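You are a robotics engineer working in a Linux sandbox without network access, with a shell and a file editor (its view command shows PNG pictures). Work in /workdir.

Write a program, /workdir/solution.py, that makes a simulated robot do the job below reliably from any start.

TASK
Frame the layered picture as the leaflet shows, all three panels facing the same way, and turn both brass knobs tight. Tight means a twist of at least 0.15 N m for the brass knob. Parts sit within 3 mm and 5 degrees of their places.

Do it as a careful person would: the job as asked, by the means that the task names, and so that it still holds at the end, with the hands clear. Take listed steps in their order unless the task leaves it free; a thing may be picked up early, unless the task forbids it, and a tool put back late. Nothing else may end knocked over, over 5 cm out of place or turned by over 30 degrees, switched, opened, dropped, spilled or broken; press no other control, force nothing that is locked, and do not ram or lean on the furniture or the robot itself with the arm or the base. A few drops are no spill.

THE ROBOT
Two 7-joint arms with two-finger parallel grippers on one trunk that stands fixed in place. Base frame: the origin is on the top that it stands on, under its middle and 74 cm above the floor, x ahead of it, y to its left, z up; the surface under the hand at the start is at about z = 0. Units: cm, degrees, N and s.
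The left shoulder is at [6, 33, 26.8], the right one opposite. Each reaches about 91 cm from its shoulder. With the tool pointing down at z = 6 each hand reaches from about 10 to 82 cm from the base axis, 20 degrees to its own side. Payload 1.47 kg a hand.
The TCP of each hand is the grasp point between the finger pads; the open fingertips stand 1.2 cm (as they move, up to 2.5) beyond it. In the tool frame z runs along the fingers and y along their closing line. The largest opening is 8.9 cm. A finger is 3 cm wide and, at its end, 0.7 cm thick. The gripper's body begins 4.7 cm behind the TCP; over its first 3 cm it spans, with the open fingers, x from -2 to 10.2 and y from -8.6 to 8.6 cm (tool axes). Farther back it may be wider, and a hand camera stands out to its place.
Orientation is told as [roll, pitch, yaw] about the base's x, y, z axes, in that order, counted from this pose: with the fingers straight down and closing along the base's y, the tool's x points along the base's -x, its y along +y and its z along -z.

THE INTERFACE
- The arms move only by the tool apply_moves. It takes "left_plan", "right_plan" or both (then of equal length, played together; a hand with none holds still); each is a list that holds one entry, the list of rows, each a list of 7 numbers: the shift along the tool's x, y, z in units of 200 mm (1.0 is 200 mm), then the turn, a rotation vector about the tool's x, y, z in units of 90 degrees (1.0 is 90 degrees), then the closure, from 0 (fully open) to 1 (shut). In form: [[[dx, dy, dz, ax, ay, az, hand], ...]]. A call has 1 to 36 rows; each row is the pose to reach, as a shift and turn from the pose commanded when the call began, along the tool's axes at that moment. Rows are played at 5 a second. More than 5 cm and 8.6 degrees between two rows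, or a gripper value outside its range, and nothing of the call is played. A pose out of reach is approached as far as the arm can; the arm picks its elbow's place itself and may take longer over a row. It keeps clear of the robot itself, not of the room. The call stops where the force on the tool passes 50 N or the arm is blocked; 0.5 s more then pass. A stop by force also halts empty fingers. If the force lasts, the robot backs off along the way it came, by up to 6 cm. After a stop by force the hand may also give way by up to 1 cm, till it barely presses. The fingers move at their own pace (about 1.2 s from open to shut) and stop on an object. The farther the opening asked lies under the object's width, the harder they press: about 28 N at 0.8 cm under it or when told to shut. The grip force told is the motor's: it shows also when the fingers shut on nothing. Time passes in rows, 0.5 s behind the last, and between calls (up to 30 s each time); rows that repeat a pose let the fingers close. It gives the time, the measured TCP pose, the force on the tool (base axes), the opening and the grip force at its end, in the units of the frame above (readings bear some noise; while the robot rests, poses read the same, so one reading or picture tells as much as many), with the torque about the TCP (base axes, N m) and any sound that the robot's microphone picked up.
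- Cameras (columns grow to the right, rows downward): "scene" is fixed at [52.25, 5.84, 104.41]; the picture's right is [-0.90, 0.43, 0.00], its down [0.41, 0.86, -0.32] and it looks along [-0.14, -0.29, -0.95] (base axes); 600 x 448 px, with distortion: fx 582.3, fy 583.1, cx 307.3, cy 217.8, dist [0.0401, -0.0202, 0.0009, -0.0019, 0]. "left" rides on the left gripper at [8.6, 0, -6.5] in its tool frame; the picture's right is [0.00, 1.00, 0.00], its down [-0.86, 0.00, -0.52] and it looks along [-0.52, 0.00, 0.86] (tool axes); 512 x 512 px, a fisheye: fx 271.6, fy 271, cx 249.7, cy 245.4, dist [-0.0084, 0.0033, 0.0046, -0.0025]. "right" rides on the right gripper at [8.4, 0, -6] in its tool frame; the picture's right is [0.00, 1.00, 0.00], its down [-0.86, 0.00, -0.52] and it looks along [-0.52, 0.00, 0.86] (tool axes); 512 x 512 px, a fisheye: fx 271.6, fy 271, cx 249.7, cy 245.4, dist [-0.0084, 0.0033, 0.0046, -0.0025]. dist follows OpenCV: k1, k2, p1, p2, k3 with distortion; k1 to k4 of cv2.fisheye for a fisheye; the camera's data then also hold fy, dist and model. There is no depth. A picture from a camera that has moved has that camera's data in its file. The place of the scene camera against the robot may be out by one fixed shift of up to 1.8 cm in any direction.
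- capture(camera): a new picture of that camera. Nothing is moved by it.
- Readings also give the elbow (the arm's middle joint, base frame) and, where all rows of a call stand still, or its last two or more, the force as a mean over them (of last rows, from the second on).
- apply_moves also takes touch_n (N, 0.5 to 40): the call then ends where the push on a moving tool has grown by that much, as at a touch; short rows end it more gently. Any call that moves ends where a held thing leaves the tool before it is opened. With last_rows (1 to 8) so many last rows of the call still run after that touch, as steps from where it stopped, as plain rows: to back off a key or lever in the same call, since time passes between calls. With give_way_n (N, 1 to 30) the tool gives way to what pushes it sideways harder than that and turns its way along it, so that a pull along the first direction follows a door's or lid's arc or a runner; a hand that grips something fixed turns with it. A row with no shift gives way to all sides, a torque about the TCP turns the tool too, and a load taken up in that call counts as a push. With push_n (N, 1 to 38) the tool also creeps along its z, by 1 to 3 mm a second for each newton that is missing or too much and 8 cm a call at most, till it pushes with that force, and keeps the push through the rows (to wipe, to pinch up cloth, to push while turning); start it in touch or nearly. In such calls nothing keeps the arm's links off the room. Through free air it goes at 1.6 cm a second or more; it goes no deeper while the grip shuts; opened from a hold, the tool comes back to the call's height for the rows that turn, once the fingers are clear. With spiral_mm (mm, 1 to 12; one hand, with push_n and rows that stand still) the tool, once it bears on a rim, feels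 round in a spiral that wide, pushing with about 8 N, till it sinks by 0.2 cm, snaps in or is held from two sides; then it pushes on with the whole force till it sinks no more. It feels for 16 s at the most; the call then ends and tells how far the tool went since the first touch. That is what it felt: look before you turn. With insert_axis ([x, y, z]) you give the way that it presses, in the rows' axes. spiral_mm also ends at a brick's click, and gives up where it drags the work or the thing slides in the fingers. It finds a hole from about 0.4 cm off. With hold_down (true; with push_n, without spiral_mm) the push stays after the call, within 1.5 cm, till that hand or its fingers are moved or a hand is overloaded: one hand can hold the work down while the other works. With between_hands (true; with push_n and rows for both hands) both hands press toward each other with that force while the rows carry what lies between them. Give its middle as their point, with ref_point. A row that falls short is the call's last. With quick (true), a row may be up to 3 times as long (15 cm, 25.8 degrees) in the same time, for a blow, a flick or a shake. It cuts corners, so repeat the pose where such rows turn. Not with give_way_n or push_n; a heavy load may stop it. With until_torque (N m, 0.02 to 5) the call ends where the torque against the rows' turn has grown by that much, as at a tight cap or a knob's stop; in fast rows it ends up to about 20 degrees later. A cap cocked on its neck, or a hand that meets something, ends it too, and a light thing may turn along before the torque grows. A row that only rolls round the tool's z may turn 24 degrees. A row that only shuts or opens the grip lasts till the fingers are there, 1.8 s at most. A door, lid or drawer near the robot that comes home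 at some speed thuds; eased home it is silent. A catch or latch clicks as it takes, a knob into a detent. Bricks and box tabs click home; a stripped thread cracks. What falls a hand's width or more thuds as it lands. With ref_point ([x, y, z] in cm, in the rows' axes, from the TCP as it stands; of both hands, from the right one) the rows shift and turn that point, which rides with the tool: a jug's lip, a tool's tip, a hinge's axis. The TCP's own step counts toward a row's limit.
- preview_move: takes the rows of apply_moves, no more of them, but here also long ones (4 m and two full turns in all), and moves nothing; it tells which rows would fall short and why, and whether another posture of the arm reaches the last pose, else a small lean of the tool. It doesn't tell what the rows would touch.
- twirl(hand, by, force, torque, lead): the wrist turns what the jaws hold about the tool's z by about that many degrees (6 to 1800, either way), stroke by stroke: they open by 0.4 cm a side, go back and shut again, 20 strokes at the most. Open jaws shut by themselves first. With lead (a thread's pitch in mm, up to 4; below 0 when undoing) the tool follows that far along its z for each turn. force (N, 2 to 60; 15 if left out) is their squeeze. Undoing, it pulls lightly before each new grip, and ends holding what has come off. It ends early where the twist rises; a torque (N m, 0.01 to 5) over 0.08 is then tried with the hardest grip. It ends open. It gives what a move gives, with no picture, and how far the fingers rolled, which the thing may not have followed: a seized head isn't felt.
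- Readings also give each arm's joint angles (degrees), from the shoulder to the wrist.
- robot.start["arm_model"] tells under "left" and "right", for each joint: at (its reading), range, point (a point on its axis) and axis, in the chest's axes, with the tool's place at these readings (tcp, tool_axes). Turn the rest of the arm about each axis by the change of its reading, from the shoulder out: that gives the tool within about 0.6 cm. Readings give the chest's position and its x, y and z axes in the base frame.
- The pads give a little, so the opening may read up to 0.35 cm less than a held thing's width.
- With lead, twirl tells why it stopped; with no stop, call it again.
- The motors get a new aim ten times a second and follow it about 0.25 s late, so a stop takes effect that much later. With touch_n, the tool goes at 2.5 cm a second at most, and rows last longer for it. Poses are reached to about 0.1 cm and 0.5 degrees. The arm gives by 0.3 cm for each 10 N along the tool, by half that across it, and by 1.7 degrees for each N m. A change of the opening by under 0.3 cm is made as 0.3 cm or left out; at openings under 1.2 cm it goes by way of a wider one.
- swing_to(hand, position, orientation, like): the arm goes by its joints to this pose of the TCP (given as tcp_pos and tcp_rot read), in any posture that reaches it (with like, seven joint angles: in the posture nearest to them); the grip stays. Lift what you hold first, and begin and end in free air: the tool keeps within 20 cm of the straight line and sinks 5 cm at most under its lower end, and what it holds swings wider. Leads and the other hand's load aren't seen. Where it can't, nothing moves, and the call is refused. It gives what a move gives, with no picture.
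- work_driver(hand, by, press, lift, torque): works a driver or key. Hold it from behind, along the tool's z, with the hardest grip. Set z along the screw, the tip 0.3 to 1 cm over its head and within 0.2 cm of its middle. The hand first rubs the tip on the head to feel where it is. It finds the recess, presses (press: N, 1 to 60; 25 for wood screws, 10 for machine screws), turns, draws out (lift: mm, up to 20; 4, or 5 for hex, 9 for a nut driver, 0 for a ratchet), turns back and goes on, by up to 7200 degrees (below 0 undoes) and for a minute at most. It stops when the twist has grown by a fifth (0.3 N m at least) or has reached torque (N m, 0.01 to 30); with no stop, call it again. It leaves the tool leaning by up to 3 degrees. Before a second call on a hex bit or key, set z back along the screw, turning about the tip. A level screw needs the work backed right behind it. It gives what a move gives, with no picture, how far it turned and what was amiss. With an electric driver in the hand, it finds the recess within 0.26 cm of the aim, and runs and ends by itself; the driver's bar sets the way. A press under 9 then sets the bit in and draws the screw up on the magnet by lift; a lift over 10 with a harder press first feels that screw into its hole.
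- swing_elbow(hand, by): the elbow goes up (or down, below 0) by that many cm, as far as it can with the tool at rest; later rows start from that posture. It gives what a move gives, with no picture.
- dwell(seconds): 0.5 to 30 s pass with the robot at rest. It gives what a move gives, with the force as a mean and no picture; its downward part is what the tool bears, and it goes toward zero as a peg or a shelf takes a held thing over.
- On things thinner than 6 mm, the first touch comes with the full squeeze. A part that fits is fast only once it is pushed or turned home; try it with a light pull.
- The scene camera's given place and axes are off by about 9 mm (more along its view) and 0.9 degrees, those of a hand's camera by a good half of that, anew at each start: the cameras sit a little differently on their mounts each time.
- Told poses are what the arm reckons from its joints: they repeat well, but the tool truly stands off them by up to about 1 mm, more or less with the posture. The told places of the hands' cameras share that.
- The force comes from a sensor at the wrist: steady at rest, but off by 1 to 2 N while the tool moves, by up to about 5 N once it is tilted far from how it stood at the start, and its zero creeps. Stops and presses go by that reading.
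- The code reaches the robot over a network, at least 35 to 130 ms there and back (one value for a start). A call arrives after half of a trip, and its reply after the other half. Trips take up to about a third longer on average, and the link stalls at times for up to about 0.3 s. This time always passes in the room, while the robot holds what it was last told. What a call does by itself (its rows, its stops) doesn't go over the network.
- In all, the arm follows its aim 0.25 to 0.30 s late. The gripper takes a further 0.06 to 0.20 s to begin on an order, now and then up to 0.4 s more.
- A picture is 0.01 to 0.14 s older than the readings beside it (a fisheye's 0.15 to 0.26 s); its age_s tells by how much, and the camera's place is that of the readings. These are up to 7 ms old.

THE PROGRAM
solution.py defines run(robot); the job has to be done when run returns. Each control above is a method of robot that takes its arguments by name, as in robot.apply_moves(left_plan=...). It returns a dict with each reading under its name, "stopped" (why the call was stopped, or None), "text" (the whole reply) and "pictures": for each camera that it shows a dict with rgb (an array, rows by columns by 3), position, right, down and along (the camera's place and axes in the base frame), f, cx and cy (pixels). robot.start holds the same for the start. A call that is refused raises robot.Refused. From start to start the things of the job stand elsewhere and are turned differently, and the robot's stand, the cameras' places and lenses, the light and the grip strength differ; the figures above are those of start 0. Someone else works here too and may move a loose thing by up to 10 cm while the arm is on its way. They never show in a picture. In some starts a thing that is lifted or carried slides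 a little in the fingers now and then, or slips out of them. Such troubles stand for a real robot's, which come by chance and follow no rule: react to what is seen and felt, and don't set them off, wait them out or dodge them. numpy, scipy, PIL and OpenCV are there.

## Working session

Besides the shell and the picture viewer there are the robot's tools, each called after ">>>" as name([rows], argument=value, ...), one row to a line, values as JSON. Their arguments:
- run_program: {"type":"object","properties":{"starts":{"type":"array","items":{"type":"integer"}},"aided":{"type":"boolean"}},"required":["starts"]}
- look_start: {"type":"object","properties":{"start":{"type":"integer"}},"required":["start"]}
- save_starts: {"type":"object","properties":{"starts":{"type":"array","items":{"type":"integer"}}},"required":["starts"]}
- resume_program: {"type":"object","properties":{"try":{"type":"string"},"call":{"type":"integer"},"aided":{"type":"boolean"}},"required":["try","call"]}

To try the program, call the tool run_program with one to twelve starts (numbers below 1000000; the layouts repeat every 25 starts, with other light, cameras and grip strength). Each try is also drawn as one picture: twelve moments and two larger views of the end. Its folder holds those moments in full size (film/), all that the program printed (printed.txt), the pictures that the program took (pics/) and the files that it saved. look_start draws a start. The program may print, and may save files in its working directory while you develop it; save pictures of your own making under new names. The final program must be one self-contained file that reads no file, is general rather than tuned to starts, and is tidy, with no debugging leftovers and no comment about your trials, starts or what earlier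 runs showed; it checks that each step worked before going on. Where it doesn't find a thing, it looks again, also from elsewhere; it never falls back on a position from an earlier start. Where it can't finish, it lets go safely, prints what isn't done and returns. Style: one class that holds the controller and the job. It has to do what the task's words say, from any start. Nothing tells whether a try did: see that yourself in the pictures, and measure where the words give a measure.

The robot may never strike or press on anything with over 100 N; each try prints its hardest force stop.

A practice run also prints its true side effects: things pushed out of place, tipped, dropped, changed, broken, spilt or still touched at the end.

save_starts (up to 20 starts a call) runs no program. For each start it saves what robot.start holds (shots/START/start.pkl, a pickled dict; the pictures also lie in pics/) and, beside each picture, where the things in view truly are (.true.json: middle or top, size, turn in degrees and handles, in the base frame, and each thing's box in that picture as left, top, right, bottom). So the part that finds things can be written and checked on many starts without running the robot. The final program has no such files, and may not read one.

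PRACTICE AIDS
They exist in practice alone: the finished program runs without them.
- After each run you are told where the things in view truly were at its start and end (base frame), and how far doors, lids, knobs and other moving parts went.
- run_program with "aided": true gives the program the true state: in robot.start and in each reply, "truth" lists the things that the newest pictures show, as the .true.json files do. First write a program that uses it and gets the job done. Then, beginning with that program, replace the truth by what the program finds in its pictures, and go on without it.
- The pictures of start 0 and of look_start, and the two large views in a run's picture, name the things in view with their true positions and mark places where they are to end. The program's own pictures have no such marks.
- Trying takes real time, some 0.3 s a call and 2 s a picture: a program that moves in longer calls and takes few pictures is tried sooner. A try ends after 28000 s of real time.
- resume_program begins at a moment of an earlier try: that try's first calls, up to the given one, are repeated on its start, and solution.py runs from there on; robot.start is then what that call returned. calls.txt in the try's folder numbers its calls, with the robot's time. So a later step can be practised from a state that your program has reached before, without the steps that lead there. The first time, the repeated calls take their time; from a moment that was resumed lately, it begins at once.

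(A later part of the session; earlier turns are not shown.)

```bash
cd /workdir && sed -n 370,432p src/1_base.py; cat src/3_vision.py
```

```text
def post_shape():
    tenon = (-0.6, 0.6, -1.5, 1.5, -TENON, 0)
    walls = [-2.3, -1.75, -1.05, -0.35, 0.35, 1.05, 1.75, 2.3]
    rows = [box_edges((-0.8, 1.2, -2.3, 2.3, 0, POST_HEIGHT), BLACK, NONE, skip=X),
            box_edges(tenon, ANY, NONE, skip=Z)]
    for k, y in enumerate(walls):
        side, outer = (Y if k % 2 else -Y), k in (0, 7)
        rows.append(edge((1.2, y, 0), (1.2, y, POST_HEIGHT), X, side, BLACK, NONE) if outer else
                    edge((1.2, y, 0), (1.2, y, POST_HEIGHT), X, side, NONE, ANY, 1.5, 0.4))
        for z, end in ((0, -Z), (POST_HEIGHT, Z)) if k < 7 else ():
            x = 0.6 if k % 2 else 1.2
            rows.append(edge((x, y, z), (x, walls[k + 1], z), end, X, BLACK, NONE))
    ribs = [(0.5, 1.2, walls[k], walls[k + 1], 0, POST_HEIGHT) for k in (0, 2, 4, 6)]
    return Record(edges=np.vstack(rows), solid=boxes(
        (-0.8, 0.6, -2.3, 2.3, 0, POST_HEIGHT), tenon, (-0.2, 0.2, -0.2, 0.2, POST_HEIGHT, STUD_TOP), *ribs))


def rail_shape():
    body = (-11.3, 11.3, -2.3, 2.3, -RAIL_HEIGHT / 2, RAIL_HEIGHT / 2)
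    holes = [hole_edges(circle(x, s * RAIL_HEIGHT / 2, 0.4)[::s], s * Z, PALE)
             for x in (SOCKET, -SOCKET) for s in (1, -1)]
    return Record(solid=boxes(body), edges=np.vstack([box_edges(body, BLACK, NONE, 1)] + holes))


def panel_shape(name, paint):
    """A panel stands on its origin, with the painted face toward -y."""
    xs = np.linspace(-PANEL_HALF, PANEL_HALF, 25)
    rim = [(-PANEL_HALF, 0)] + list(zip(xs, panel_top(name, xs))) + [(PANEL_HALF, 0), (-PANEL_HALF, 0)]
    rows = []
    for (x0, z0), (x1, z1) in zip(rim, rim[1:]):
        out = unit(np.array([z0 - z1, 0, x1 - x0]))
        rows += [edge((x0, -0.2, z0), (x1, -0.2, z1), -Y, out, WOOD if out[2] > 0.5 else ANY, paint),
                 edge((x0, 0.2, z0), (x1, 0.2, z1), Y, out, *((WOOD, BLACK) if out[2] > 0.5 else (BRASS, NONE)))]
    for x, end in ((PANEL_HALF, X), (-PANEL_HALF, -X)):
        for z, face in ((panel_top(name, x), Z), (0, -Z)):
            rows.append(edge((x, -0.1, z), (x, 0.1, z), face, end, BRASS, PALE, 0.07, 20))
    slices = [(a, b, -0.2, 0.2, 0, panel_top(name, np.linspace(a, b, 5)).min())
              for a, b in zip(xs[::3], xs[3::3])]
    return Record(solid=boxes(*slices), edges=np.vstack(rows))


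def leaflet_shape():
    lean, sheet = shift(0, -9.7, 0.4) @ turn('x', -30), (-21, 21, 0, 0.2, 0, 30.2)
    rows = box_edges(sheet, PALE, NONE, 3)
    rows[:, :12] = (rows[:, :12].reshape(-1, 3) @ lean[:3, :3].T).reshape(-1, 12)
    rows[:, :3] += lean[:3, 3]
    prop = boxes((-19, 19, -9, 9.7, 0, 0.5), (-17, 17, -2, 9, 0, 12), (-17, 17, 3.5, 7, 12, 22))
    return Record(solid=np.vstack([place_boxes(lean, boxes(sheet)), prop]), edges=rows)


def stand_shape(base, block):
    return Record(solid=boxes(base, block), edges=np.vstack(
        [box_edges(base, BRASS, NONE, 1.5, top=PALE), box_edges(block, NONE, NONE, 1.5, -Z, PALE)]))


def round_edges(kind, eye):
    """The outlines of the round shapes, which depend on where they are seen from."""
    if kind == 'post':
        side = unit(np.cross(Z, eye))
        far, top = np.cross(Z, side), STUD_TOP * Z
        return [edge(0.3 * s + (POST_HEIGHT + 0.2) * Z, 0.3 * s + top - 0.2 * Z, s - far, s + far,
    # ------------------------------------------------------------ seeing

    def snap(self, hand):
        """A picture from the hand's camera, taken once the arm has come to rest."""
        self.note(self.robot.dwell(seconds=0.5))
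        return self.make_view(hand, self.robot.capture(camera=hand)['pictures'][hand])

    def make_view(self, hand, picture):
        if hand not in self.mount:
            axes = Rotation.from_matrix(np.column_stack([picture[name] for name in ('right', 'down', 'along')]))
            self.mount[hand] = inverse(self.tool(hand)) @ make_pose(picture['position'], axes.as_matrix())
        gripper = place_boxes(self.tool(hand), grown(gripper_boxes(self.width(hand))[:10], 0.12))
        robot = np.vstack([gripper, grown(TRUNK, 0.5), column_boxes(hand), self.arm_solid(OTHER[hand]),
                           arm_boxes(hand, self.joints(hand))])
        rows, columns = np.indices(picture['rgb'].shape[:2])
        inside = np.hypot(columns - picture['cx'], rows - picture['cy']) < 1.05 * picture['f']
        inside = cv2.erode(inside.astype(np.uint8), np.ones((9, 9)), borderValue=0)
        return Record(hand=hand, lens=picture, tool=self.tool(hand), robot=robot, inside=inside,
                      light=None, materials=None)

    def camera(self, view):
        return view.tool @ self.mount[view.hand]

    def nearest_views(self, views, point, count):
        """Those of the views that show the point best, the very best last."""
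        def cost(view):
            camera = self.camera(view)
            screens = np.vstack([view.robot] + [solid_of(t) for t in self.all_of('leaflet')])
            unseen = (not sample(view.inside, project(view.lens, camera, point[None]))[0]
                      or hidden(point[None], camera[:3, 3], screens)[0])
            return np.linalg.norm(camera[:3, 3] - point) + 1000 * unseen + 25 * (view.hand not in self.calibrated)
        return sorted(views, key=cost, reverse=True)[-count:]

    def look_round(self, points, distance, ignore=(), hands=HANDS, spin=0.0):
        """Gives one view of the points after the other, from different sides. With spin, the hand
        is also turned differently for each."""
        middle, options = points.mean(0), []
        for hand in sorted(hands, key=lambda hand: hand in self.parked):
            tools = np.array([
                flat_pose(*middle, yaw) @ TOOL_DOWN @ turn('y', lean)
                @ shift(*(-distance * scale * unit(np.array([x, y, 1])) - self.mount[hand][:3, 3]))
                for yaw in range(0, 360, 30) for lean in (-20, 0, 20) for x in (0.1, -0.5) for y in (-0.5, 0, 0.5)
                for scale in (1, 1.35)])
            costs, postures = self.postures(hand, [tools], self.hand_solid(hand), self.obstacles(hand), 3)
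            eyes, screens = (tools @ self.mount[hand])[:, :3, 3], self.obstacles(hand, ignore)
            for k in np.nonzero(costs < np.inf)[0]:
                unseen = hidden(points, eyes[k], np.vstack([screens, column_boxes(hand)]))
                costs[k] += 4 * unseen.mean() + 2 * (np.linalg.norm(eyes[k] - middle) / distance - 1)
            options.append((np.sort(costs)[30], hand, tools, eyes, costs, postures))
            if options[-1][0] < 1.5:
                break
        _, hand, tools, eyes, costs, postures = min(options, key=lambda option: option[0])
        if len(hands) > 1:
            self.calibrate(hand)
        while costs.min() < np.inf:
            k = np.argmin(costs + np.linalg.norm(postures - self.joints(hand), axis=1) / 200)
            self.travel(hand, postures[k])
            yield self.snap(hand)
            costs += 2 * ramp(angle_between(eyes - middle, eyes[k] - middle), 60, 5)
            costs += spin * ramp(angle_between(tools[:, :3, 0], tools[k, :3, 0]), 150, 0)
        raise RuntimeError('there is no place to look from')

    def find_edges(self, thing, view, camera, reach, screens):
        """Looks for the thing's edges within `reach` pixels of where its pose puts them."""
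        shape = SHAPES[thing.kind]
        eye = place(inverse(thing.pose), camera[:3, 3])
        rows = np.vstack([shape.edges] + round_edges(thing.kind, eye))
        sight = unit(eye - rows[:, :3])
        first, second = np.sum(rows[:, 6:9] * sight, 1) > 0, np.sum(rows[:, 9:12] * sight, 1) > 0
        crease = first & second
        contrast = np.where(crease, rows[:, 13], rows[:, 12]).astype(int)
        inward = -rows[:, 9:12] - rows[:, 6:9] * ~crease[:, None]
        across = unit(np.cross(sight, rows[:, 3:6]))
        across *= np.where(np.sum(across * inward, 1) < 0, -1, 1)[:, None]
        points = place(thing.pose, rows[:, :3])
        across, along = across @ thing.pose[:3, :3].T, rows[:, 3:6] @ thing.pose[:3, :3].T
        pixel, ahead, inner = project(view.lens, camera, np.stack(
            [points, points + 0.01 * along, points + 0.01 * across]))
        seen = (first | second) & (contrast != NONE) & (sample(view.inside, pixel) > 0)
        if thing.kind != 'knob':
            screens = np.vstack([screens, grown(solid_of(thing), -0.03)])
        if seen.any():
            seen[seen] = ~hidden(points[seen], camera[:3, 3], np.vstack([screens, view.robot]))
        if not seen.any():
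            return None
        pixel, contrast, tangent = pixel[seen], contrast[seen], (ahead - pixel)[seen] * 100
        weight = np.minimum(np.linalg.norm(tangent, axis=1), 16) * rows[seen, 14] / 10
        tangent = unit(tangent)
        normal = tangent[:, ::-1] * (1, -1)
        scale = np.sum((inner[seen] - pixel) * normal, 1) * 100
        normal *= np.sign(scale)[:, None]

        if view.light is None:
            view.light = cv2.GaussianBlur((view.lens['rgb'] / np.float32(255)) ** np.float32(2.2), (0, 0), 0.7)
        steps = np.arange(-np.ceil(reach) - 2, np.ceil(reach) + 2.1, 0.5)
        line = pixel[:, None] + steps[:, None] * normal[:, None]
        profile = sum(sample(view.light, line + k * tangent[:, None], cv2.INTER_CUBIC) for k in (-1.5, 0, 1.5)) / 3
        slope = np.linalg.norm(profile[:, 4:-2] - profile[:, 2:-4], axis=2)
        tone = np.log(np.maximum(profile, 0) + 0.004) / 2.2
        jump, steps = tone[:, 7:-1] - tone[:, 1:-7], steps[4:-4]
        jump = np.where((contrast == ANY)[:, None], 0.7 * np.linalg.norm(jump, axis=2),
                        np.maximum(np.sum(jump * CONTRAST[contrast][:, None], 2), 0))
        before, here, after = slope[:, :-2], slope[:, 1:-1], slope[:, 2:]
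        strength = jump ** 2 / (jump ** 2 + 0.12 ** 2) * ((here >= before) & (here > after))
        best = np.arange(len(pixel)), (strength * np.exp(-(steps / reach) ** 2)).argmax(1)
        bend = np.minimum(before[best] - 2 * here[best] + after[best], -1e-9)
        offset = steps[best[1]] + np.clip(0.25 * (before[best] - after[best]) / bend, -0.25, 0.25)
        return Record(points=points[seen], gain=across[seen] * np.abs(scale)[:, None], offset=offset,
                      strength=strength[best], weight=weight, faint=(crease[seen] & (contrast == ANY)))

    def fit(self, thing, views, reaches=(8, 5, 3, 2, 1.5), slack=LOOSE, calibrate=()):
        """Moves the thing with all that sits in it, and the mounts of the cameras to calibrate, till
        its edges lie on those in the views. Each view but the last may be a little off as a whole,
        as the arm's readings are.

        Gives the weight of the edges in sight (seen), the share of them that was met (match), and
        the weight of those met less a part of those missed (evidence).
        """
        members = self.family(thing)
        screens = [grown(np.vstack([boxes()] + [solid_of(t) for t in self.others([member])]), -0.08)
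                   for member in members]
        pivot = (thing.pose if thing.kind in PANELS and slack is not LOOSE else
                 self.tool(thing.hand) @ shift(z=PAD_MIDDLE) if thing.hand else shift(*middle_of(thing)))
        tools = [view.tool for view in views]
        errors = [(0.4, 0.4) if view.hand not in {*self.calibrated, *calibrate} else
                  (0.001, 0.001) if view is views[-1] and not calibrate else (0.045, 0.07) for view in views]
        spread = np.r_[slack, (1, 1, 1, 0.7, 0.7, 0.7) * len(calibrate), np.repeat(errors, 3)]
        moved = np.zeros(len(spread))
        for reach in reaches:
            normal, right, tally = np.diag(spread ** -2.0), -moved / spread ** 2, np.zeros(3)
            for (member, screen), (k, view) in itertools.product(zip(members, screens), enumerate(views)):
                camera = tools[k] @ self.mount[view.hand]
                edges = self.find_edges(member, view, camera, reach, screen)
                if edges is None:
                    continue
                blocks = {0: (pivot, 1), 1 + len(calibrate) + k: (tools[k], -1)}
                if view.hand in calibrate:
                    blocks[1 + calibrate.index(view.hand)] = (camera, -1)
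                columns = np.concatenate([6 * block + np.arange(6) for block in blocks])
                slopes = np.hstack([sign * part @ frame[:3, :3] for frame, sign in blocks.values() for part in (
                    edges.gain, np.radians(np.cross(edges.points - frame[:3, 3], edges.gain)))])
                weight = edges.weight * edges.strength / (max(0.4, reach / 2.5) ** 2 + edges.offset ** 2)
                normal[np.ix_(columns, columns)] += slopes.T @ (slopes * weight[:, None])
                right[columns] += slopes.T @ (weight * edges.offset)
                met, plain = edges.strength * np.exp(-(edges.offset / 1.2) ** 2), edges.weight * ~edges.faint
                tally += plain.sum(), plain @ met, edges.weight @ (met - np.where(edges.faint, 0.15, 0.35))
            change = np.linalg.solve(normal, right)
            moved += change
            steps = iter(change.reshape(-1, 6))
            self.relocate(thing, pivot @ twist(next(steps)) @ inverse(pivot) @ thing.pose)
            for hand in calibrate:
                self.mount[hand] = self.mount[hand] @ twist(next(steps))
            tools = [tool @ twist(next(steps)) for tool in tools]
        return Record(seen=tally[0], match=tally[1] / (tally[0] + 1), evidence=tally[2], pose=thing.pose)

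    def best_fit(self, thing, poses, views, *settings):
        """Fits the thing from each of the poses and keeps the fit with most evidence. Its lead tells
        how far it is ahead of the next."""
        fits = []
        for pose in poses:
            self.relocate(thing, pose)
            fits.append(self.fit(thing, views, *settings))
        fits.sort(key=lambda fit: -fit.evidence)
        fits[0].lead = fits[0].evidence - fits[min(1, len(fits) - 1)].evidence
        self.relocate(thing, fits[0].pose)
        return fits[0]

    def refresh(self, thing, view):
        """Corrects the pose of a thing, which may have been moved or have slid, by one new view.
        False if the view shows that it isn't there."""
        before, pads = thing.pose, view.tool @ shift(z=PAD_MIDDLE)
        if not thing.hand:
            slack, starts, reaches = FLAT, [before], (16, 11, 7, 5, 3, 2, 1.5)
        elif thing.kind in (*PANELS, 'knob'):
            slack, starts, reaches = LEVEL, [before @ shift(x) for x in np.arange(-1.5, 1.6, 0.25)], (8, 5, 3, 2, 1.5)
        else:
            slack, reaches = GRIPPED, (10, 6, 4, 3, 2, 1.5)
            starts = [pads @ shift(x, 0, z) @ turn('y', angle) @ inverse(pads) @ before
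                      for x in (0, -0.7, 0.7) for z in (0, 0.7) for angle in range(-15, 16, 5)]
        near = self.best_fit(thing, [before], [view], reaches[-4 if thing.hand else -3:], np.minimum(slack, KNOWN))
        far = self.best_fit(thing, starts, [view], reaches, slack)
        if near.seen < (25 if thing.kind in ('plinth', 'rack') else 6):
            self.relocate(thing, before)
            return True
        fit = far if far.match > max(near.match + 0.06, 0.45) and far.evidence > near.evidence + 1 else near
        self.relocate(thing, fit.pose)
        if thing.hand:
            thing.hold = inverse(view.tool) @ thing.pose
        return fit.match > (0.28 if thing.kind == 'knob' else 0.4)

    def plan_map(self, views, names, height, screens=()):
        """For each cell of the grid at this height, the share of the views that show these materials."""
        points = np.dstack([GRID, np.full(GRID.shape[:2], height, np.float32)])
        shown, total = np.zeros((2,) + GRID.shape[:2], np.float32)
        for view in views:
            camera, usable = self.camera(view), view.inside.copy()
            for box in corners(np.vstack([view.robot, *screens])):
                outline = project(view.lens, camera, ((box[:, None] + box) / 2).reshape(-1, 3))
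                if sample(view.inside, outline).any():
                    cv2.fillConvexPoly(usable, cv2.convexHull(outline.astype(np.int32)), 0)
            pixels = project(view.lens, camera, points)
            weight = sample(usable, pixels) * (2500 / np.sum((points - np.float32(camera[:3, 3])) ** 2, -1)) ** 1.5
            shown += weight * sample(self.material(view, names), pixels) / 255
            total += weight
        return shown / (total + 0.05)

    def material(self, view, names):
        if view.materials is None:
            view.materials = materials(view.lens['rgb'])
        return np.max([view.materials[name] for name in names], axis=0)

    def footprint(self, solid, margin):
        """The grid's cells that lie under the boxes."""
        mask = np.zeros(GRID.shape[:2], np.uint8)
        for box in corners(grown(solid, margin)):
            cells = np.round((box[:, :2] - GRID[0, 0]) / CELL).astype(np.int32)
            cv2.fillConvexPoly(mask, cv2.convexHull(cells), 1)
        return mask > 0

    def open_map(self, views, names, height, without=()):
        """A plan map of the table that leaves out the leaflet, the frame and the known things of some kinds."""
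        screens = [solid_of(t)[:2] for t in self.all_of('leaflet')] + [solid_of(t) for t in self.things if t.done]
        plan = self.plan_map(views, names, height, [grown(solid, 0.7) for solid in screens])
        for thing in self.all_of(*without):
            plan[self.footprint(solid_of(thing), 0.4)] *= 0.3
        return plan * self.table

    # ------------------------------------------------------------ finding the things

    def find(self, kind, views):
        """Looks in the views for one more thing of this kind, and adds it to the known ones."""
        propose, reaches, slack, least = {
            'leaflet': (self.leaflet_poses, (20, 14, 10, 6, 4, 3, 2), FLAT, 0.25),
            'plinth': (self.plinth_poses, (12, 8, 5, 3, 2, 1.5), FLAT, 0.4),
            'rack': (self.rack_poses, (12, 8, 5, 3, 2, 1.5), FLAT, 0.25),
            'board': (self.board_poses, (12, 8, 5, 3, 2, 1.5), FLAT, 0.2),
            'rail': (self.rail_poses, (8, 5, 3, 2, 1.5), LOOSE, 0.45),
            'post': (self.post_poses, (10, 7, 5, 3, 2, 1.5), LOOSE, 0.4),
            'knob': (self.knob_poses, (8, 5, 3, 2, 1.5), LOOSE, 0.35),
        }.get(kind, (self.panel_poses, (5, 3, 2, 1.5), SLOTTED, 0.35))
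        fits = []
        for poses in propose(views, kind):
            thing = new_thing(kind, poses[0])
            fit = self.best_fit(thing, poses, self.nearest_views(views, middle_of(thing), 6), reaches, slack)
            if all(np.linalg.norm(middle_of(thing) - middle_of(twin)) > 1.8 for twin in self.all_of(kind)):
                fits.append(fit)
        fits = [fit for fit in fits if fit.match > least]
        if not fits:
            return None
        best = max(fits, key=lambda fit: fit.evidence / (fit.seen + 20))
        self.things.append(new_thing(kind, best.pose, self.all_of('rack')[0] if kind in PANELS else None))
        return self.things[-1]

    def leaflet_poses(self, views, _):
        layers = []
        for height in (5, 13, 22):
            filled = ramp(self.plan_map(views, ['table', 'floor', 'wood'], height), 0.3, 0.1)
            filled *= ramp(self.plan_map(views, ['pale'], height), 0.15, 0.4)
            y = -9.9 + height * np.tan(np.radians(30))
            layers.append((filled, [(0.33, 0, y + 1, 40, 2), (-0.2, 0, y - 4, 40, 3),
                                    (-0.06, 25, y, 4, 2), (-0.06, -25, y, 4, 2)]))
        return [[flat_pose(x, y, 0, yaw)] for x, y, yaw in best_matches(layers, range(0, 360, 6), 0, 3, 2, 6)]

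    def plinth_poses(self, views, _):
        layers = [(self.open_map(views, ['pale'], PLINTH_TOP), framed(25, 8.5))]
        return [[flat_pose(x, y, 0, yaw)] for x, y, yaw in best_matches(layers, range(0, 180, 6), 0.2, 2, 2)]

    def rack_poses(self, views, _):
        layers = [(self.open_map(views, ['wood', *PANELS], 1.5), framed(21.5, 16, 2, 1.0)),
                  (self.open_map(views, ['meadow', 'sky'], 6), [(1, 0, 0, 20, 14)])]
        return [[flat_pose(x, y, 0, yaw + k) for k in (0, 90)]
                for x, y, yaw in best_matches(layers, range(0, 180, 6), 0.2, 4, 2, 6)]

    def board_poses(self, views, _):
        plan = self.open_map(views, ['wood', 'brass'], 0.8, ['rack']) + 0.5 * self.open_map(views, ['black'], 2)
        return [[flat_pose(x, y, 0, yaw + k) for k in (0, 90, 180, 270)]
                for x, y, yaw in best_matches([(plan, framed(25, 22, 2, 1.0))], range(0, 180, 6), 0.2, 2, 2)]

    def rail_poses(self, views, _):
        layers = [(self.open_map(views, ['black'], 2, ['rack']), framed(22.6, 4.6))]
        return [[flat_pose(x, y, z, yaw) for z in (1.2, 2.4)]
                for x, y, yaw in best_matches(layers, range(0, 180, 4), 0.35, 3)]

    def post_poses(self, views, _):
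        known = ['rail', 'post']
        upright = np.min([self.open_map(views, ['black'], z, known) for z in (5, 9, 13)], axis=0)
        for x, y, _ in best_matches([(upright, [(1, 0, 0, 2, 2), (-0.5, 0, 0, 10, 10)])], [0], 0.25, 4):
            yield [flat_pose(x, y, 2.1, yaw) @ shift(-0.2) for yaw in range(0, 180, 30)]
        lying = self.open_map(views, ['black'], 2.5, known)
        for x, y, yaw in best_matches([(lying, framed(12.5, 4.6))], range(0, 180, 6), 0.3, 3):
            yield [flat_pose(x, y, z, yaw + k) @ turn('y', -90) @ shift(-0.2, 0, -POST_HEIGHT / 2)
                   for k in (0, 180) for z in (1.5, 3.3)]

    def knob_poses(self, views, _):
        layers = [(self.open_map(views, ['brass'], 1.8, ['knob']), [(1, 0, 0, 2, 2), (-0.5, 0, 0, 6, 6)])]
        return [[pose_along((x, y, 1.7), axis, X) for axis in (Z, X, -X, Y, -Y)]
                for x, y, _ in best_matches(layers, [0], 0.2, 4)]

    def panel_poses(self, views, _):
        return [[rack.pose @ slot] for rack in self.all_of('rack') for slot in self.free_slots(rack)]

    def free_slots(self, rack):
        """The poses that a panel can have in the rack's empty slots."""
        taken = [(inverse(rack.pose) @ panel.pose)[:3, 3] for panel in self.all_of(*PANELS)]
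        return [slot for slot in SLOTS if all(np.linalg.norm(slot[:3, 3] - point) > 2 for point in taken)]

    def find_table(self, views):
        """Finds the table's strip and its bare parts. The wall rises along the edge behind the leaflet."""
        self.bare = self.open_map(views, ['table'], 0) > 0.5
        backs = (self.all_of('leaflet')[0].pose @ turn('z', np.arange(-45, 45)))[:, :3, 1]
        depths = np.arange(-150, 150)
        profiles = np.array([np.histogram(GRID[self.bare] @ back[:2], depths)[0] for back in backs], np.float32)
        profiles = cv2.blur(profiles, (5, 1))
        best = np.sum((profiles[:, 6:] - profiles[:, :-6]) ** 2, 1).argmax()
        front, rear = depths[np.nonzero(profiles[best] > 0.25 * profiles[best].max())[0][[0, -1]]]
        depth = GRID @ backs[best, :2]
        self.wall = place_boxes(pose_along((0, 0, 0), Z, backs[best]), boxes(rear, rear + 50, -200, 200, 0, 200))
        reach = np.min([np.linalg.norm(GRID - SHOULDER[hand][:2], axis=-1) for hand in HANDS], 0)
        self.table = (depth > front - 4) & (depth < rear) & (reach < 92) & (reach > 6)
        self.bare &= self.table
```

```bash
cd /workdir && cat src/4_job.py src/5_skills.py
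```

```text
    # ------------------------------------------------------------ the survey

    def survey(self):
        """Looks the table over from high up and finds the things on it."""
        for hand in ('left', 'right'):
            self.move(hand, shift(z=42 - self.tool(hand)[2, 3]) @ self.tool(hand))
        views = []
        for spin in (0, 30, -30):
            views += self.overview(self.swing, spin)
            if self.map_table(views):
                return
        raise RuntimeError('the plinth and the leaflet were not both found')

    def overview(self, go, spin):
        """Gives views of the whole table, with the hands turned by `spin`; `go` takes an arm to a posture."""
        for hand, *stop in SURVEY:
            tools = self.ready_pose(hand, *stop)[None] @ turn('z', spin)
            (cost,), (posture,) = self.postures(hand, [tools], self.hand_solid(hand), self.obstacles(hand), 1)
            if cost < np.inf:
                go(hand, posture)
                yield self.snap(hand)

    def map_table(self, views):
        """Finds the table and the things in the views. False if the leaflet or the plinth is missing."""
        self.things = []
        if not self.find('leaflet', views):
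            return False
        self.find_table(views)
        if not self.find('plinth', views):
            return False
        self.fit(self.plinth, views, (10, 6, 4, 3, 2, 1.5), FLAT, HANDS)
        self.calibrated = {'right'}
        for kind in ('rack', 'sky', 'hills', 'meadow', 'board', 'rail', 'post', 'post', 'knob', 'knob'):
            self.find(kind, views)
        for panel in self.all_of(*PANELS):
            self.face(panel, views)
        self.calibrated = set()
        return True

    def find_again(self, thing, views):
        """Looks in the views for a thing that has left its place. True if it was found."""
        known, self.things = self.things, self.others(self.family(thing))
        found = self.find(thing.kind, views)
        self.things = known
        if found:
            turns = (0, 180) if thing.kind in ('plinth', 'rack') else (0,)
            self.relocate(thing, min(found.pose @ turn('z', turns), key=lambda pose: apart(pose, thing.pose)[1]))
            thing.base = found.base
        return found is not None

    def search(self, thing):
        """Looks for a thing that isn't where it was thought to be: round that place, then all over
        the table, then round each of the other things."""
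        def round_about(other, count):
            return itertools.islice(self.look_round(middle_of(other) * (1, 1, 0) + circle(0, 2, 10), 32), count)

        nearby, views = round_about(thing, 4), []
        for more in (itertools.islice(nearby, 2), nearby, self.overview(self.travel, 20),
                     *(round_about(other, 3) for other in self.all_of('board', 'plinth', 'rack'))):
            views += more
            if self.find_again(thing, views):
                return
        raise RuntimeError(f'the {thing.kind} was not found')

    def locate(self, thing):
        """Makes sure where the thing is."""
        for _ in range(3):
            if self.examine(thing):
                return
            self.search(thing.base if thing.base and not self.examine(thing.base) else thing)
        raise RuntimeError(f'the {thing.kind} could not be made out')

    def next_of(self, kind):
        """A thing of this kind that isn't in the frame yet; one that lies comes before one that stands."""
        if all(thing.done for thing in self.all_of(kind)):
            landmark = self.next_of('rack') if kind in PANELS else (self.all_of('board') or [self.plinth])[0]
            missing = new_thing(kind, landmark.pose)
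            self.search(missing)
            self.things.append(missing)
        return min((thing for thing in self.all_of(kind) if not thing.done), key=lambda thing: thing.pose[2, 2])

    def calibrate(self, hand):
        """Finds how the hand's camera sits on its mount, from views of the plinth."""
        if hand in self.calibrated:
            return
        self.calibrated.add(hand)
        for _ in range(3):
            mount = self.mount[hand]
            looks = self.look_round(corners(solid_of(self.plinth))[0, 1::2], 22, [self.plinth], [hand], 2.0)
            if self.fit(self.plinth, list(itertools.islice(looks, 4)), (10, 6, 4, 3, 2, 1.5), FLAT, (hand,)).match > 0.5:
                return
            self.mount[hand] = mount
            self.search(self.plinth)
        self.calibrated.remove(hand)
        raise RuntimeError(f'the {hand} camera could not be calibrated')

    # ------------------------------------------------------------ places

    def goals(self, kind):
        """The places in the frame that are open to a part of this kind."""
        plinth, top = self.plinth, PLINTH_TOP + POST_HEIGHT
        if kind == 'rail':
            poses = [flat_pose(0, 0, top + RAIL_HEIGHT / 2, yaw) for yaw in (0, 180)]
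            return [new_spot(plinth, poses, STUD_TOP - POST_HEIGHT, final=True)]
        if kind in PANELS:
            groove = shift(0, (PANELS.index(kind) - 1) * GROOVE_PITCH, PLINTH_TOP)
            spots = [new_spot(plinth, [turn('z', yaw) @ groove], POST_HEIGHT, (0, 1, 2, 4), final=True)
                     for yaw in (0, 180)]
            return [spot for spot in spots if all(apart(spot_pose(spot, spot.poses[0]), panel.pose)[1] < 90
                                                  for panel in self.all_of(*PANELS) if panel.done)]
        if kind == 'post':
            spots = [new_spot(plinth, [turn('z', yaw) @ shift(-SOCKET, 0, PLINTH_TOP)], TENON, final=True)
                     for yaw in (0, 180)]
        else:
            spots = [new_spot(plinth, shift(x, 0, top + RAIL_HEIGHT - KNOB_BASE) @ SPINS, 1.0, final=True)
                     for x in (SOCKET, -SOCKET)]
        return [spot for spot in spots if all(apart(spot_pose(spot, spot.poses[0]), twin.pose)[0] > 5
                                              for twin in self.all_of(kind) if twin.done)]

    def rests(self, thing):
        """The places where a part may be put down to be grasped anew."""
        if thing.kind in PANELS:
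            return [new_spot(rack, [slot], RACK_TOP - RACK_FLOOR)
                    for rack in self.all_of('rack') for slot in self.free_slots(rack)]
        places = [flat_pose(x, y, 0, yaw) for x, y in self.bare_places(thing) for yaw in range(0, 360, 45)]
        if thing.kind == 'rail':
            return [new_spot(None, [pose @ shift(z=RAIL_HEIGHT / 2)]) for pose in places]
        if thing.kind == 'knob':
            return [knob_spot(pose, tilt) for pose in places[::8] for tilt in (0, 90)]
        return [new_spot(goal.base, [goal.poses[0] @ turn('z', 180)], TENON) for goal in self.goals('post')] + [
            new_spot(None, [pose @ shift(z=1) @ turn('y', side) @ shift(-0.2, 0, -POST_HEIGHT / 2)])
            for pose in places for side in (90, -90)]

    def bare_places(self, thing):
        """Places on the bare table, near the plinth, with room for the thing and the hand."""
        bare = self.bare & ~self.footprint(np.vstack([TRUNK] + [solid_of(t) for t in self.others([thing])]), 0)
        room = cv2.distanceTransform(bare.astype(np.uint8), cv2.DIST_L2, 5) * CELL
        needed = np.linalg.norm(corners(solid_of(thing)) - middle_of(thing), axis=-1).max()
        reach = np.min([np.abs(np.linalg.norm(GRID - SHOULDER[hand][:2], axis=-1) - 45) for hand in HANDS], 0)
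        away = np.linalg.norm(GRID - self.plinth.pose[:2, 3], axis=-1)
        score = np.where(room > needed, np.minimum(room, needed + 8) - np.maximum(reach - 15, 0) - away / 10, -np.inf)
        places = []
        while len(places) < 2 and score.max() > -np.inf:
            places.append(GRID[np.unravel_index(score.argmax(), score.shape)].astype(float))
            score[np.linalg.norm(GRID - places[-1], axis=-1) < 15] = -np.inf
        return places

    def source(self, thing):
        """The place where the thing is now."""
        if thing.kind == 'knob':
            thing.pose = pose_along(thing.pose[:3, 3], thing.pose[:3, 2], Z)
            return new_spot(thing, SPINS)
        if in_rack(thing):
            slot = inverse(thing.base.pose) @ slot_of(thing)
            leans = np.array([0, -3, 3, -6, 6, -8, 8])
            return new_spot(thing.base, slot @ turn('x', leans), RACK_TOP - RACK_FLOOR, costs=np.abs(leans) / 7)
        return new_spot(thing, [np.eye(4)], TENON if thing.kind == 'post' and thing.pose[2, 2] > 0.9 else 0)

    # ------------------------------------------------------------ handling a part

    def examine(self, thing):
        """Looks at a thing from close by and fits its pose. False if it isn't there."""
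        points, before = corners(solid_of(thing)).reshape(-1, 3), [other.pose for other in self.things]
        points = points[points[:, 2] >= np.median(points[:, 2])]
        looks = self.look_round(points, 15 if thing.kind == 'knob' else 19, [thing])
        views = [next(looks)]
        while True:
            views.append(next(looks))
            if thing.base:
                self.fit(thing.base, views, slack=FLAT)
            if in_rack(thing):
                fit = [self.fit_in_rack(panel, views) for panel in self.family(thing.base)[1:] + [thing]][-1]
            elif thing.base:
                fit = self.best_fit(thing, self.lookalikes(thing), views, (5, 3, 2, 1.5))
            else:
                slack = FLAT if thing.kind in ('plinth', 'rack') else LOOSE
                fit = self.best_fit(thing, self.lookalikes(thing), views, (10, 7, 5, 3, 2, 1.5), slack)
            sure = (self.face(thing, views) > 1 if thing.kind in PANELS else
                    thing.pose[2, 2] > 0.985 if thing.kind == 'knob' else thing.kind != 'post' or fit.lead > 4)
            if fit.match < 0.35 or sure and fit.match > 0.5 or len(views) == 4:
                break
        if fit.match < 0.42:
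            for other, pose in zip(self.things, before):
                other.pose = pose
            return False
        if thing.kind == 'knob' and sure:
            self.best_fit(thing, [shift(*thing.pose[:3, 3])], views, (3, 2, 1.5), (1, 1, 1, 0.01, 0.01, 0.01))
        return True

    def fit_in_rack(self, panel, views):
        """Fits a panel that stands in a slot, where it can only lean a little."""
        self.face(panel, views)
        return self.best_fit(panel, slot_of(panel) @ turn('x', np.array([0, -3, 3])), views, (4, 3, 2, 1.5), SLOTTED)

    @staticmethod
    def lookalikes(thing):
        """The poses that a distant view may have taken for each other."""
        if thing.kind == 'post':
            return [thing.pose, thing.pose @ flat_pose(0.4, 0, 0, 180)]
        if thing.kind == 'knob':
            axes = [Z, -Z] + [pose[:3, 0] for pose in SPINS[::2]]
            return [thing.pose] + [pose_along(thing.pose[:3, 3], axis, X) for axis in axes]
        return [thing.pose]

    def face(self, panel, views):
        """Turns the panel's pose round if its paint is seen on the other side. Gives how sure that is."""
        xs = np.linspace(-8, 8, 17)
        points, vote = place(panel.pose, np.column_stack([xs, 0 * xs, panel_top(panel.kind, xs) - 1.6])), 0.0
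        for view in views:
            camera = self.camera(view)
            pixels, sight = project(view.lens, camera, points), camera[:3, 3] - points
            screens = np.vstack([view.robot] + [solid_of(thing) for thing in self.others([panel])])
            seen = (sample(view.inside, pixels) > 0) & ~hidden(points, camera[:3, 3], grown(screens, 0.2))
            facing = -unit(sight) @ panel.pose[:3, 1]
            weight = seen * np.sign(facing) * ramp(np.abs(facing), 0.15, 0.5) * 20 / np.linalg.norm(sight, axis=1)
            vote += weight @ (sample(self.material(view, [panel.kind]), pixels) / 255 - 0.3)
        if vote < -0.5:
            panel.pose = panel.pose @ turn('z', 180)
        return abs(vote)

    def reach_for(self, thing, way):
        """Brings the open fingers round the thing. Gives the pose that it will have once they shut."""
        hand, grasp = way.hand, way.grasp
        self.calibrate(hand)
        self.grip(hand, grasp.opening)
        self.travel(hand, way.joints)
        if not self.refresh(thing.base or thing, self.snap(hand)):
            raise RuntimeError(f'the {thing.kind} is no longer where it was')
        pose = spot_pose(way.spot, way.pose)
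        entry = pose @ grasp.pose
        if in_rack(thing):
            # The hand leans to pass a taller neighbour, and rights itself before it grips.
            entry = shift(*(0.7 * (thing.pose @ grasp.pose - entry) @ (0, 0, PAD_MIDDLE, 1))[:3]) @ entry
            pose = slot_of(thing) @ turn('x', np.clip(step_between(slot_of(thing), pose)[3], -2, 2))
        near, far = way_out(entry, way.spot.depth)
        self.move(hand, far)
        self.glide(hand, near, entry, pose @ grasp.pose, pace=0.5, touch_n=5)
        if apart(self.tool(hand), pose @ grasp.pose)[0] > 0.3:
            thing.failed.append(grasp)
            self.glide(hand, far)
            raise RuntimeError(f'the fingers met something on their way to the {thing.kind}')
        return pose

    def pick(self, thing, way):
        hand, grasp = way.hand, way.grasp
        pose = self.reach_for(thing, way)
        near, far = way_out(self.commanded(hand), way.spot.depth)
        self.grip(hand, 0)
        if abs(self.width(hand) - grasp.width + 0.03) > 0.35:
            thing.failed.append(grasp)
            self.grip(hand, min(max(self.width(hand) + 1, grasp.opening), FULL_OPENING))
            self.glide(hand, near, far)
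            raise RuntimeError(f'the {thing.kind} was not grasped')
        thing.hand, thing.grasp, thing.misses = hand, grasp, 0
        thing.hold = inverse(self.tool(hand)) @ pose
        if not self.glide(hand, near, pace=0.4, touch_n=15):
            thing.failed.append(grasp)
            self.glide(hand, pose @ grasp.pose, pace=0.2, touch_n=18)
            self.let_go(thing)
            self.glide(hand, near, far)
            raise RuntimeError(f'the {thing.kind} does not come free')
        thing.base = None
        self.move(hand, far, pace=2)

    def ways_for_held(self, thing, spots):
        """The ways to the spots for a thing as it now sits in the fingers."""
        grasp = Record(**{**vars(thing.grasp), 'pose': inverse(thing.hold)})
        return [way for spot in spots for way in self.ways(thing, spot, thing.hand, [grasp], -0.05)]

    def line_up(self, thing, way):
        """Brings the held thing over its place, by what the camera shows of both. Gives the tool's
        pose for that place."""
        self.travel(way.hand, way.joints)
        for _ in range(2):
            view = self.snap(way.hand)
            seen = self.refresh(thing, view)
            distance, angle = apart(way.grasp.pose, inverse(thing.hold))
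            if not seen or distance > (0.22 if thing.kind in (*PANELS, 'knob') and way.spot.final else 0.7) or angle > 4:
                raise RuntimeError(f'the {thing.kind} has slid in the fingers')
            if way.spot.base and not self.refresh(way.spot.base, view):
                raise RuntimeError(f'the {way.spot.base.kind} is no longer where it was')
            tool = spot_pose(way.spot, way.pose) @ inverse(thing.hold)
            self.move(way.hand, way_out(tool, way.spot.depth - way.drop)[0], pace=1.5)
        return tool

    def level_out(self, panel):
        """Presses a held panel's lower edge on a level surface, which turns it straight in the fingers
        and shows how deep it sits in them."""
        hand, plinth = panel.hand, self.plinth
        ledges = [flat_pose(0, y, PLINTH_TOP, yaw) for y in (-3.4, 3.4) for yaw in (0, 180)]
        bare = [flat_pose(x, y, 0, yaw) for x, y in self.bare_places(panel) for yaw in range(0, 360, 45)]
        way = cheapest(self.ways_for_held(panel, [new_spot(plinth, ledges, POST_HEIGHT)])
                       or self.ways_for_held(panel, [new_spot(None, [pose], 4) for pose in bare]),
                       f'there is no room to set the {panel.kind} straight')
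        self.travel(hand, way.joints)
        pose = spot_pose(way.spot, way.pose)
        self.glide(hand, shift(z=1.5) @ pose @ way.grasp.pose, pace=0.5, touch_n=12)
        if not self.glide(hand, shift(z=-1.5) @ pose @ way.grasp.pose, pace=0.12, touch_n=14):
            panel.hold, panel.pose = inverse(self.tool(hand)) @ pose, pose
            self.refresh(panel, self.snap(hand))
        self.move(hand, way_out(self.tool(hand), way.spot.depth)[1], pace=2)

    def put(self, thing, way):
        hand, spot = way.hand, way.spot
        tool = self.line_up(thing, way)
        if thing.kind in PANELS and spot.final:
            tool = self.thread_in(thing, tool, spot.depth - way.drop)
        elif spot.depth:
            tool = self.feel_in(thing, tool, spot)
        if thing.kind == 'knob' and spot.final:
            thing.hand, thing.base = None, spot.base
            self.glide(hand, shift(z=-0.1) @ self.commanded(hand))
            return self.tighten(thing, way)
        push = 10 if thing.kind == 'post' and spot.depth else 5
        if self.glide(hand, shift(z=0.5) @ tool, pace=0.3, touch_n=push):
            self.glide(hand, shift(z=-0.5) @ tool, pace=0.12, touch_n=push - 1)
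        if spot.depth and self.tool(hand)[2, 3] > tool[2, 3] + 0.4:
            self.move(hand, *way_out(tool, spot.depth - way.drop), pace=1)
            raise RuntimeError(f'the {thing.kind} stuck on its way in')
        self.let_go(thing)
        thing.base = spot.base
        if spot.depth:
            thing.pose = shift(z=-way.drop) @ spot_pose(spot, way.pose)
        self.move(hand, *way_out(self.commanded(hand), spot.depth - way.drop))

    def thread_in(self, panel, tool, depth):
        """Enters a panel into its grooves corner first: the lower corner goes in with room to spare
        and nudges its post outward, which makes room for the other. Gives the tool's pose for the
        panel's place."""
        hand, side = panel.hand, np.sign(place(inverse(panel.hold), HAND_CAMERA)[0])
        near, far = ((0, 0), (0, 0), (0, 1), (0, -1), (1, 1), (-1, -1))[panel.misses % 6]
        pose = tool @ panel.hold @ flat_pose(0, 0.08 * (near + far), 0, 0.5 * side * (near - far))
        corner = shift(z=depth) @ pose @ shift(side * PANEL_HALF)
        path = [corner @ shift(side * x, 0, z) @ turn('y', side * tilt) @ shift(-side * PANEL_HALF) @ inverse(panel.hold)
                for x, z, tilt in ((-0.25, 0.4, 5), (-0.25, -0.8, 5), (0.25, -0.8, 4.5), (0.25, -0.8, 0), (0, -1, 0))]
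        self.move(hand, path[0], pace=1)
        if not self.glide(hand, *path[1:], pace=0.12, touch_n=2.5):
            self.move(hand, shift(z=3) @ self.tool(hand), pace=0.5)
            raise RuntimeError(f'the {panel.kind} missed its grooves')
        return pose @ inverse(panel.hold)

    def let_go(self, thing):
        hand, thing.hand = thing.hand, None
        self.grip(hand, thing.grasp.opening)

    def feel_in(self, thing, tool, spot):
        """Lowers the held thing till it has entered its seat; where it lands on the rim, it is
        tried again a little aside. Gives the tool's pose for the place that was found."""
        hand = thing.hand
        push, stride, entered = {'post': (9, 0.15, 0.5), 'knob': (3, 0.3, 0.14)}.get(thing.kind, (4, 0.15, 0.5))
        for hop in sorted(itertools.product(range(-2, 3), repeat=2), key=np.linalg.norm)[:13]:
            rim = shift(*(spot.base.pose[:2, :2] @ hop * stride), spot.depth) @ tool
            self.glide(hand, shift(z=0.3) @ rim, pace=0.3)
            self.glide(hand, shift(z=-0.8) @ rim, pace=0.12, touch_n=push)
            if self.tool(hand)[2, 3] < rim[2, 3] - entered:
                return shift(z=-spot.depth) @ rim
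            self.glide(hand, shift(z=0.5) @ rim)
        self.move(hand, shift(z=4) @ rim)
        raise RuntimeError(f'the {thing.kind} does not go into its place')

    def tighten(self, knob, way):
        """Turns the knob, which sits on its stud between the fingers, till it is tight."""
        hand, start, roll = way.hand, self.commanded(way.hand), self.joints(way.hand)[6]
        home = self.seat(knob) @ way.grasp.pose
        for spin in (0, 0, 0, 50, -50, 100, -100):
            self.note(self.robot.twirl(hand=hand, by=1800, force=20, torque=TIGHT_NM, lead=THREAD_MM))
            knob.tight = 'rose to the torque' in (self.reading['stopped'] or '')
            self.aim[hand], self.closure[hand] = self.tool(hand), None
            self.grip(hand, way.grasp.opening)
            if knob.tight:
                knob.pose = shift(*knob.pose[:2, 3], self.seat(knob)[2, 3])
                break
            centre = np.r_[knob.pose[:2, 3], max(self.tool(hand)[2, 3], home[2, 3])]
            back = self.tool(hand) @ turn('z', (SENSE[hand][6] * (roll - self.joints(hand)[6]) + spin) / 2)
            self.glide(hand, back, make_pose(centre, start[:3, :3]) @ turn('z', spin))
        self.move(hand, shift(z=6) @ self.commanded(hand))

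    # ------------------------------------------------------------ the job

    def seat(self, thing):
        """The nearest of the poses in which a part is to end."""
        poses = [spot_pose(goal, pose) for goal in self.goals(thing.kind)
                 for pose, drop in zip(goal.poses, goal.drops) if not drop]
        seat = min(poses, key=lambda pose: np.dot(apart(pose, thing.pose), (10, 1)))
        return pose_along(seat[:3, 3], Z, thing.pose[:3, 0]) if thing.kind == 'knob' else seat

    def advance(self, thing):
        """Looks how things stand with a part and takes the step that comes next."""
        if thing.hand:
            return self.put(thing, self.second_way(thing))
        self.locate(thing)
        seat = self.seat(thing)
        distance, angle = apart(seat, thing.pose)
        if distance < 0.28 and angle < 4 and (thing.tight or thing.kind != 'knob'):
            thing.pose = seat @ twist(np.clip(step_between(seat, thing.pose), -PLAY, PLAY))
            thing.done, thing.base = True, self.plinth
        elif thing.kind == 'knob' and distance < 1.2:
            ways = [way for hand in HANDS for way in self.ways(thing, self.source(thing), hand, GRASPS['knob'][:1], -0.2)]
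            way = cheapest(ways, 'the knob cannot be reached')
            self.reach_for(thing, way)
            self.tighten(thing, way)
        else:
            transfer = self.plan(thing)
            self.pick(thing, transfer.pick)
            self.put(thing, transfer.put)

    def second_way(self, thing):
        """Where to take a part that is still held after a step went wrong: to its goal once more,
        or to a rest, to be grasped anew."""
        thing.misses += 1
        if thing.kind in PANELS:
            self.level_out(thing)
        hopeful = thing.grasp.exact and thing.misses <= {'knob': 0, 'post': 2, 'rail': 2}.get(thing.kind, 5)
        return cheapest(hopeful and self.ways_for_held(thing, self.goals(thing.kind))
                        or self.ways_for_held(thing, self.rests(thing)), f'there is no place for the {thing.kind}')

    def install(self, kind):
        """Brings one part of this kind to its place; after a step that went wrong it looks again."""
        thing = self.next_of(kind)
        for _ in range(14):
            try:
                self.advance(thing)
            except (RuntimeError, self.robot.Refused) as trouble:
                print(f'Trying again: {trouble}.')
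            if thing.done:
                return
        raise RuntimeError(f'the {kind} could not be brought to its place')

    def stand_back(self):
        """Sets down what is still held and takes the hands away from the work."""
        for hand in HANDS:
            for thing in self.held(hand):
                with contextlib.suppress(RuntimeError, self.robot.Refused):
                    self.travel(hand, cheapest(self.ways_for_held(thing, self.rests(thing)), 'no room').joints)
                with contextlib.suppress(RuntimeError, self.robot.Refused):
                    self.glide(hand, shift(z=-self.tool(hand)[2, 3]) @ self.tool(hand), pace=0.4, touch_n=4)
                thing.hand = None
                self.grip(hand, thing.grasp.opening)
                self.glide(hand, shift(z=10) @ self.tool(hand))
        for hand in HANDS if self.all_of('plinth') else ():
            with contextlib.suppress(RuntimeError, self.robot.Refused):
                self.park(hand)

    def run(self):
        try:
            if not self.things:
                self.survey()
            for kind in STEPS[sum(t.done for t in self.things):]:
                self.install(kind)
            print('The picture is framed and both knobs are tight.')
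        except (RuntimeError, self.robot.Refused) as trouble:
            left = STEPS[sum(thing.done for thing in self.things):]
            print(f'Stopping: {trouble}. Not in place yet: {", ".join(left)}.')
        self.stand_back()


def run(robot):
    PictureFramer(robot).run()
```

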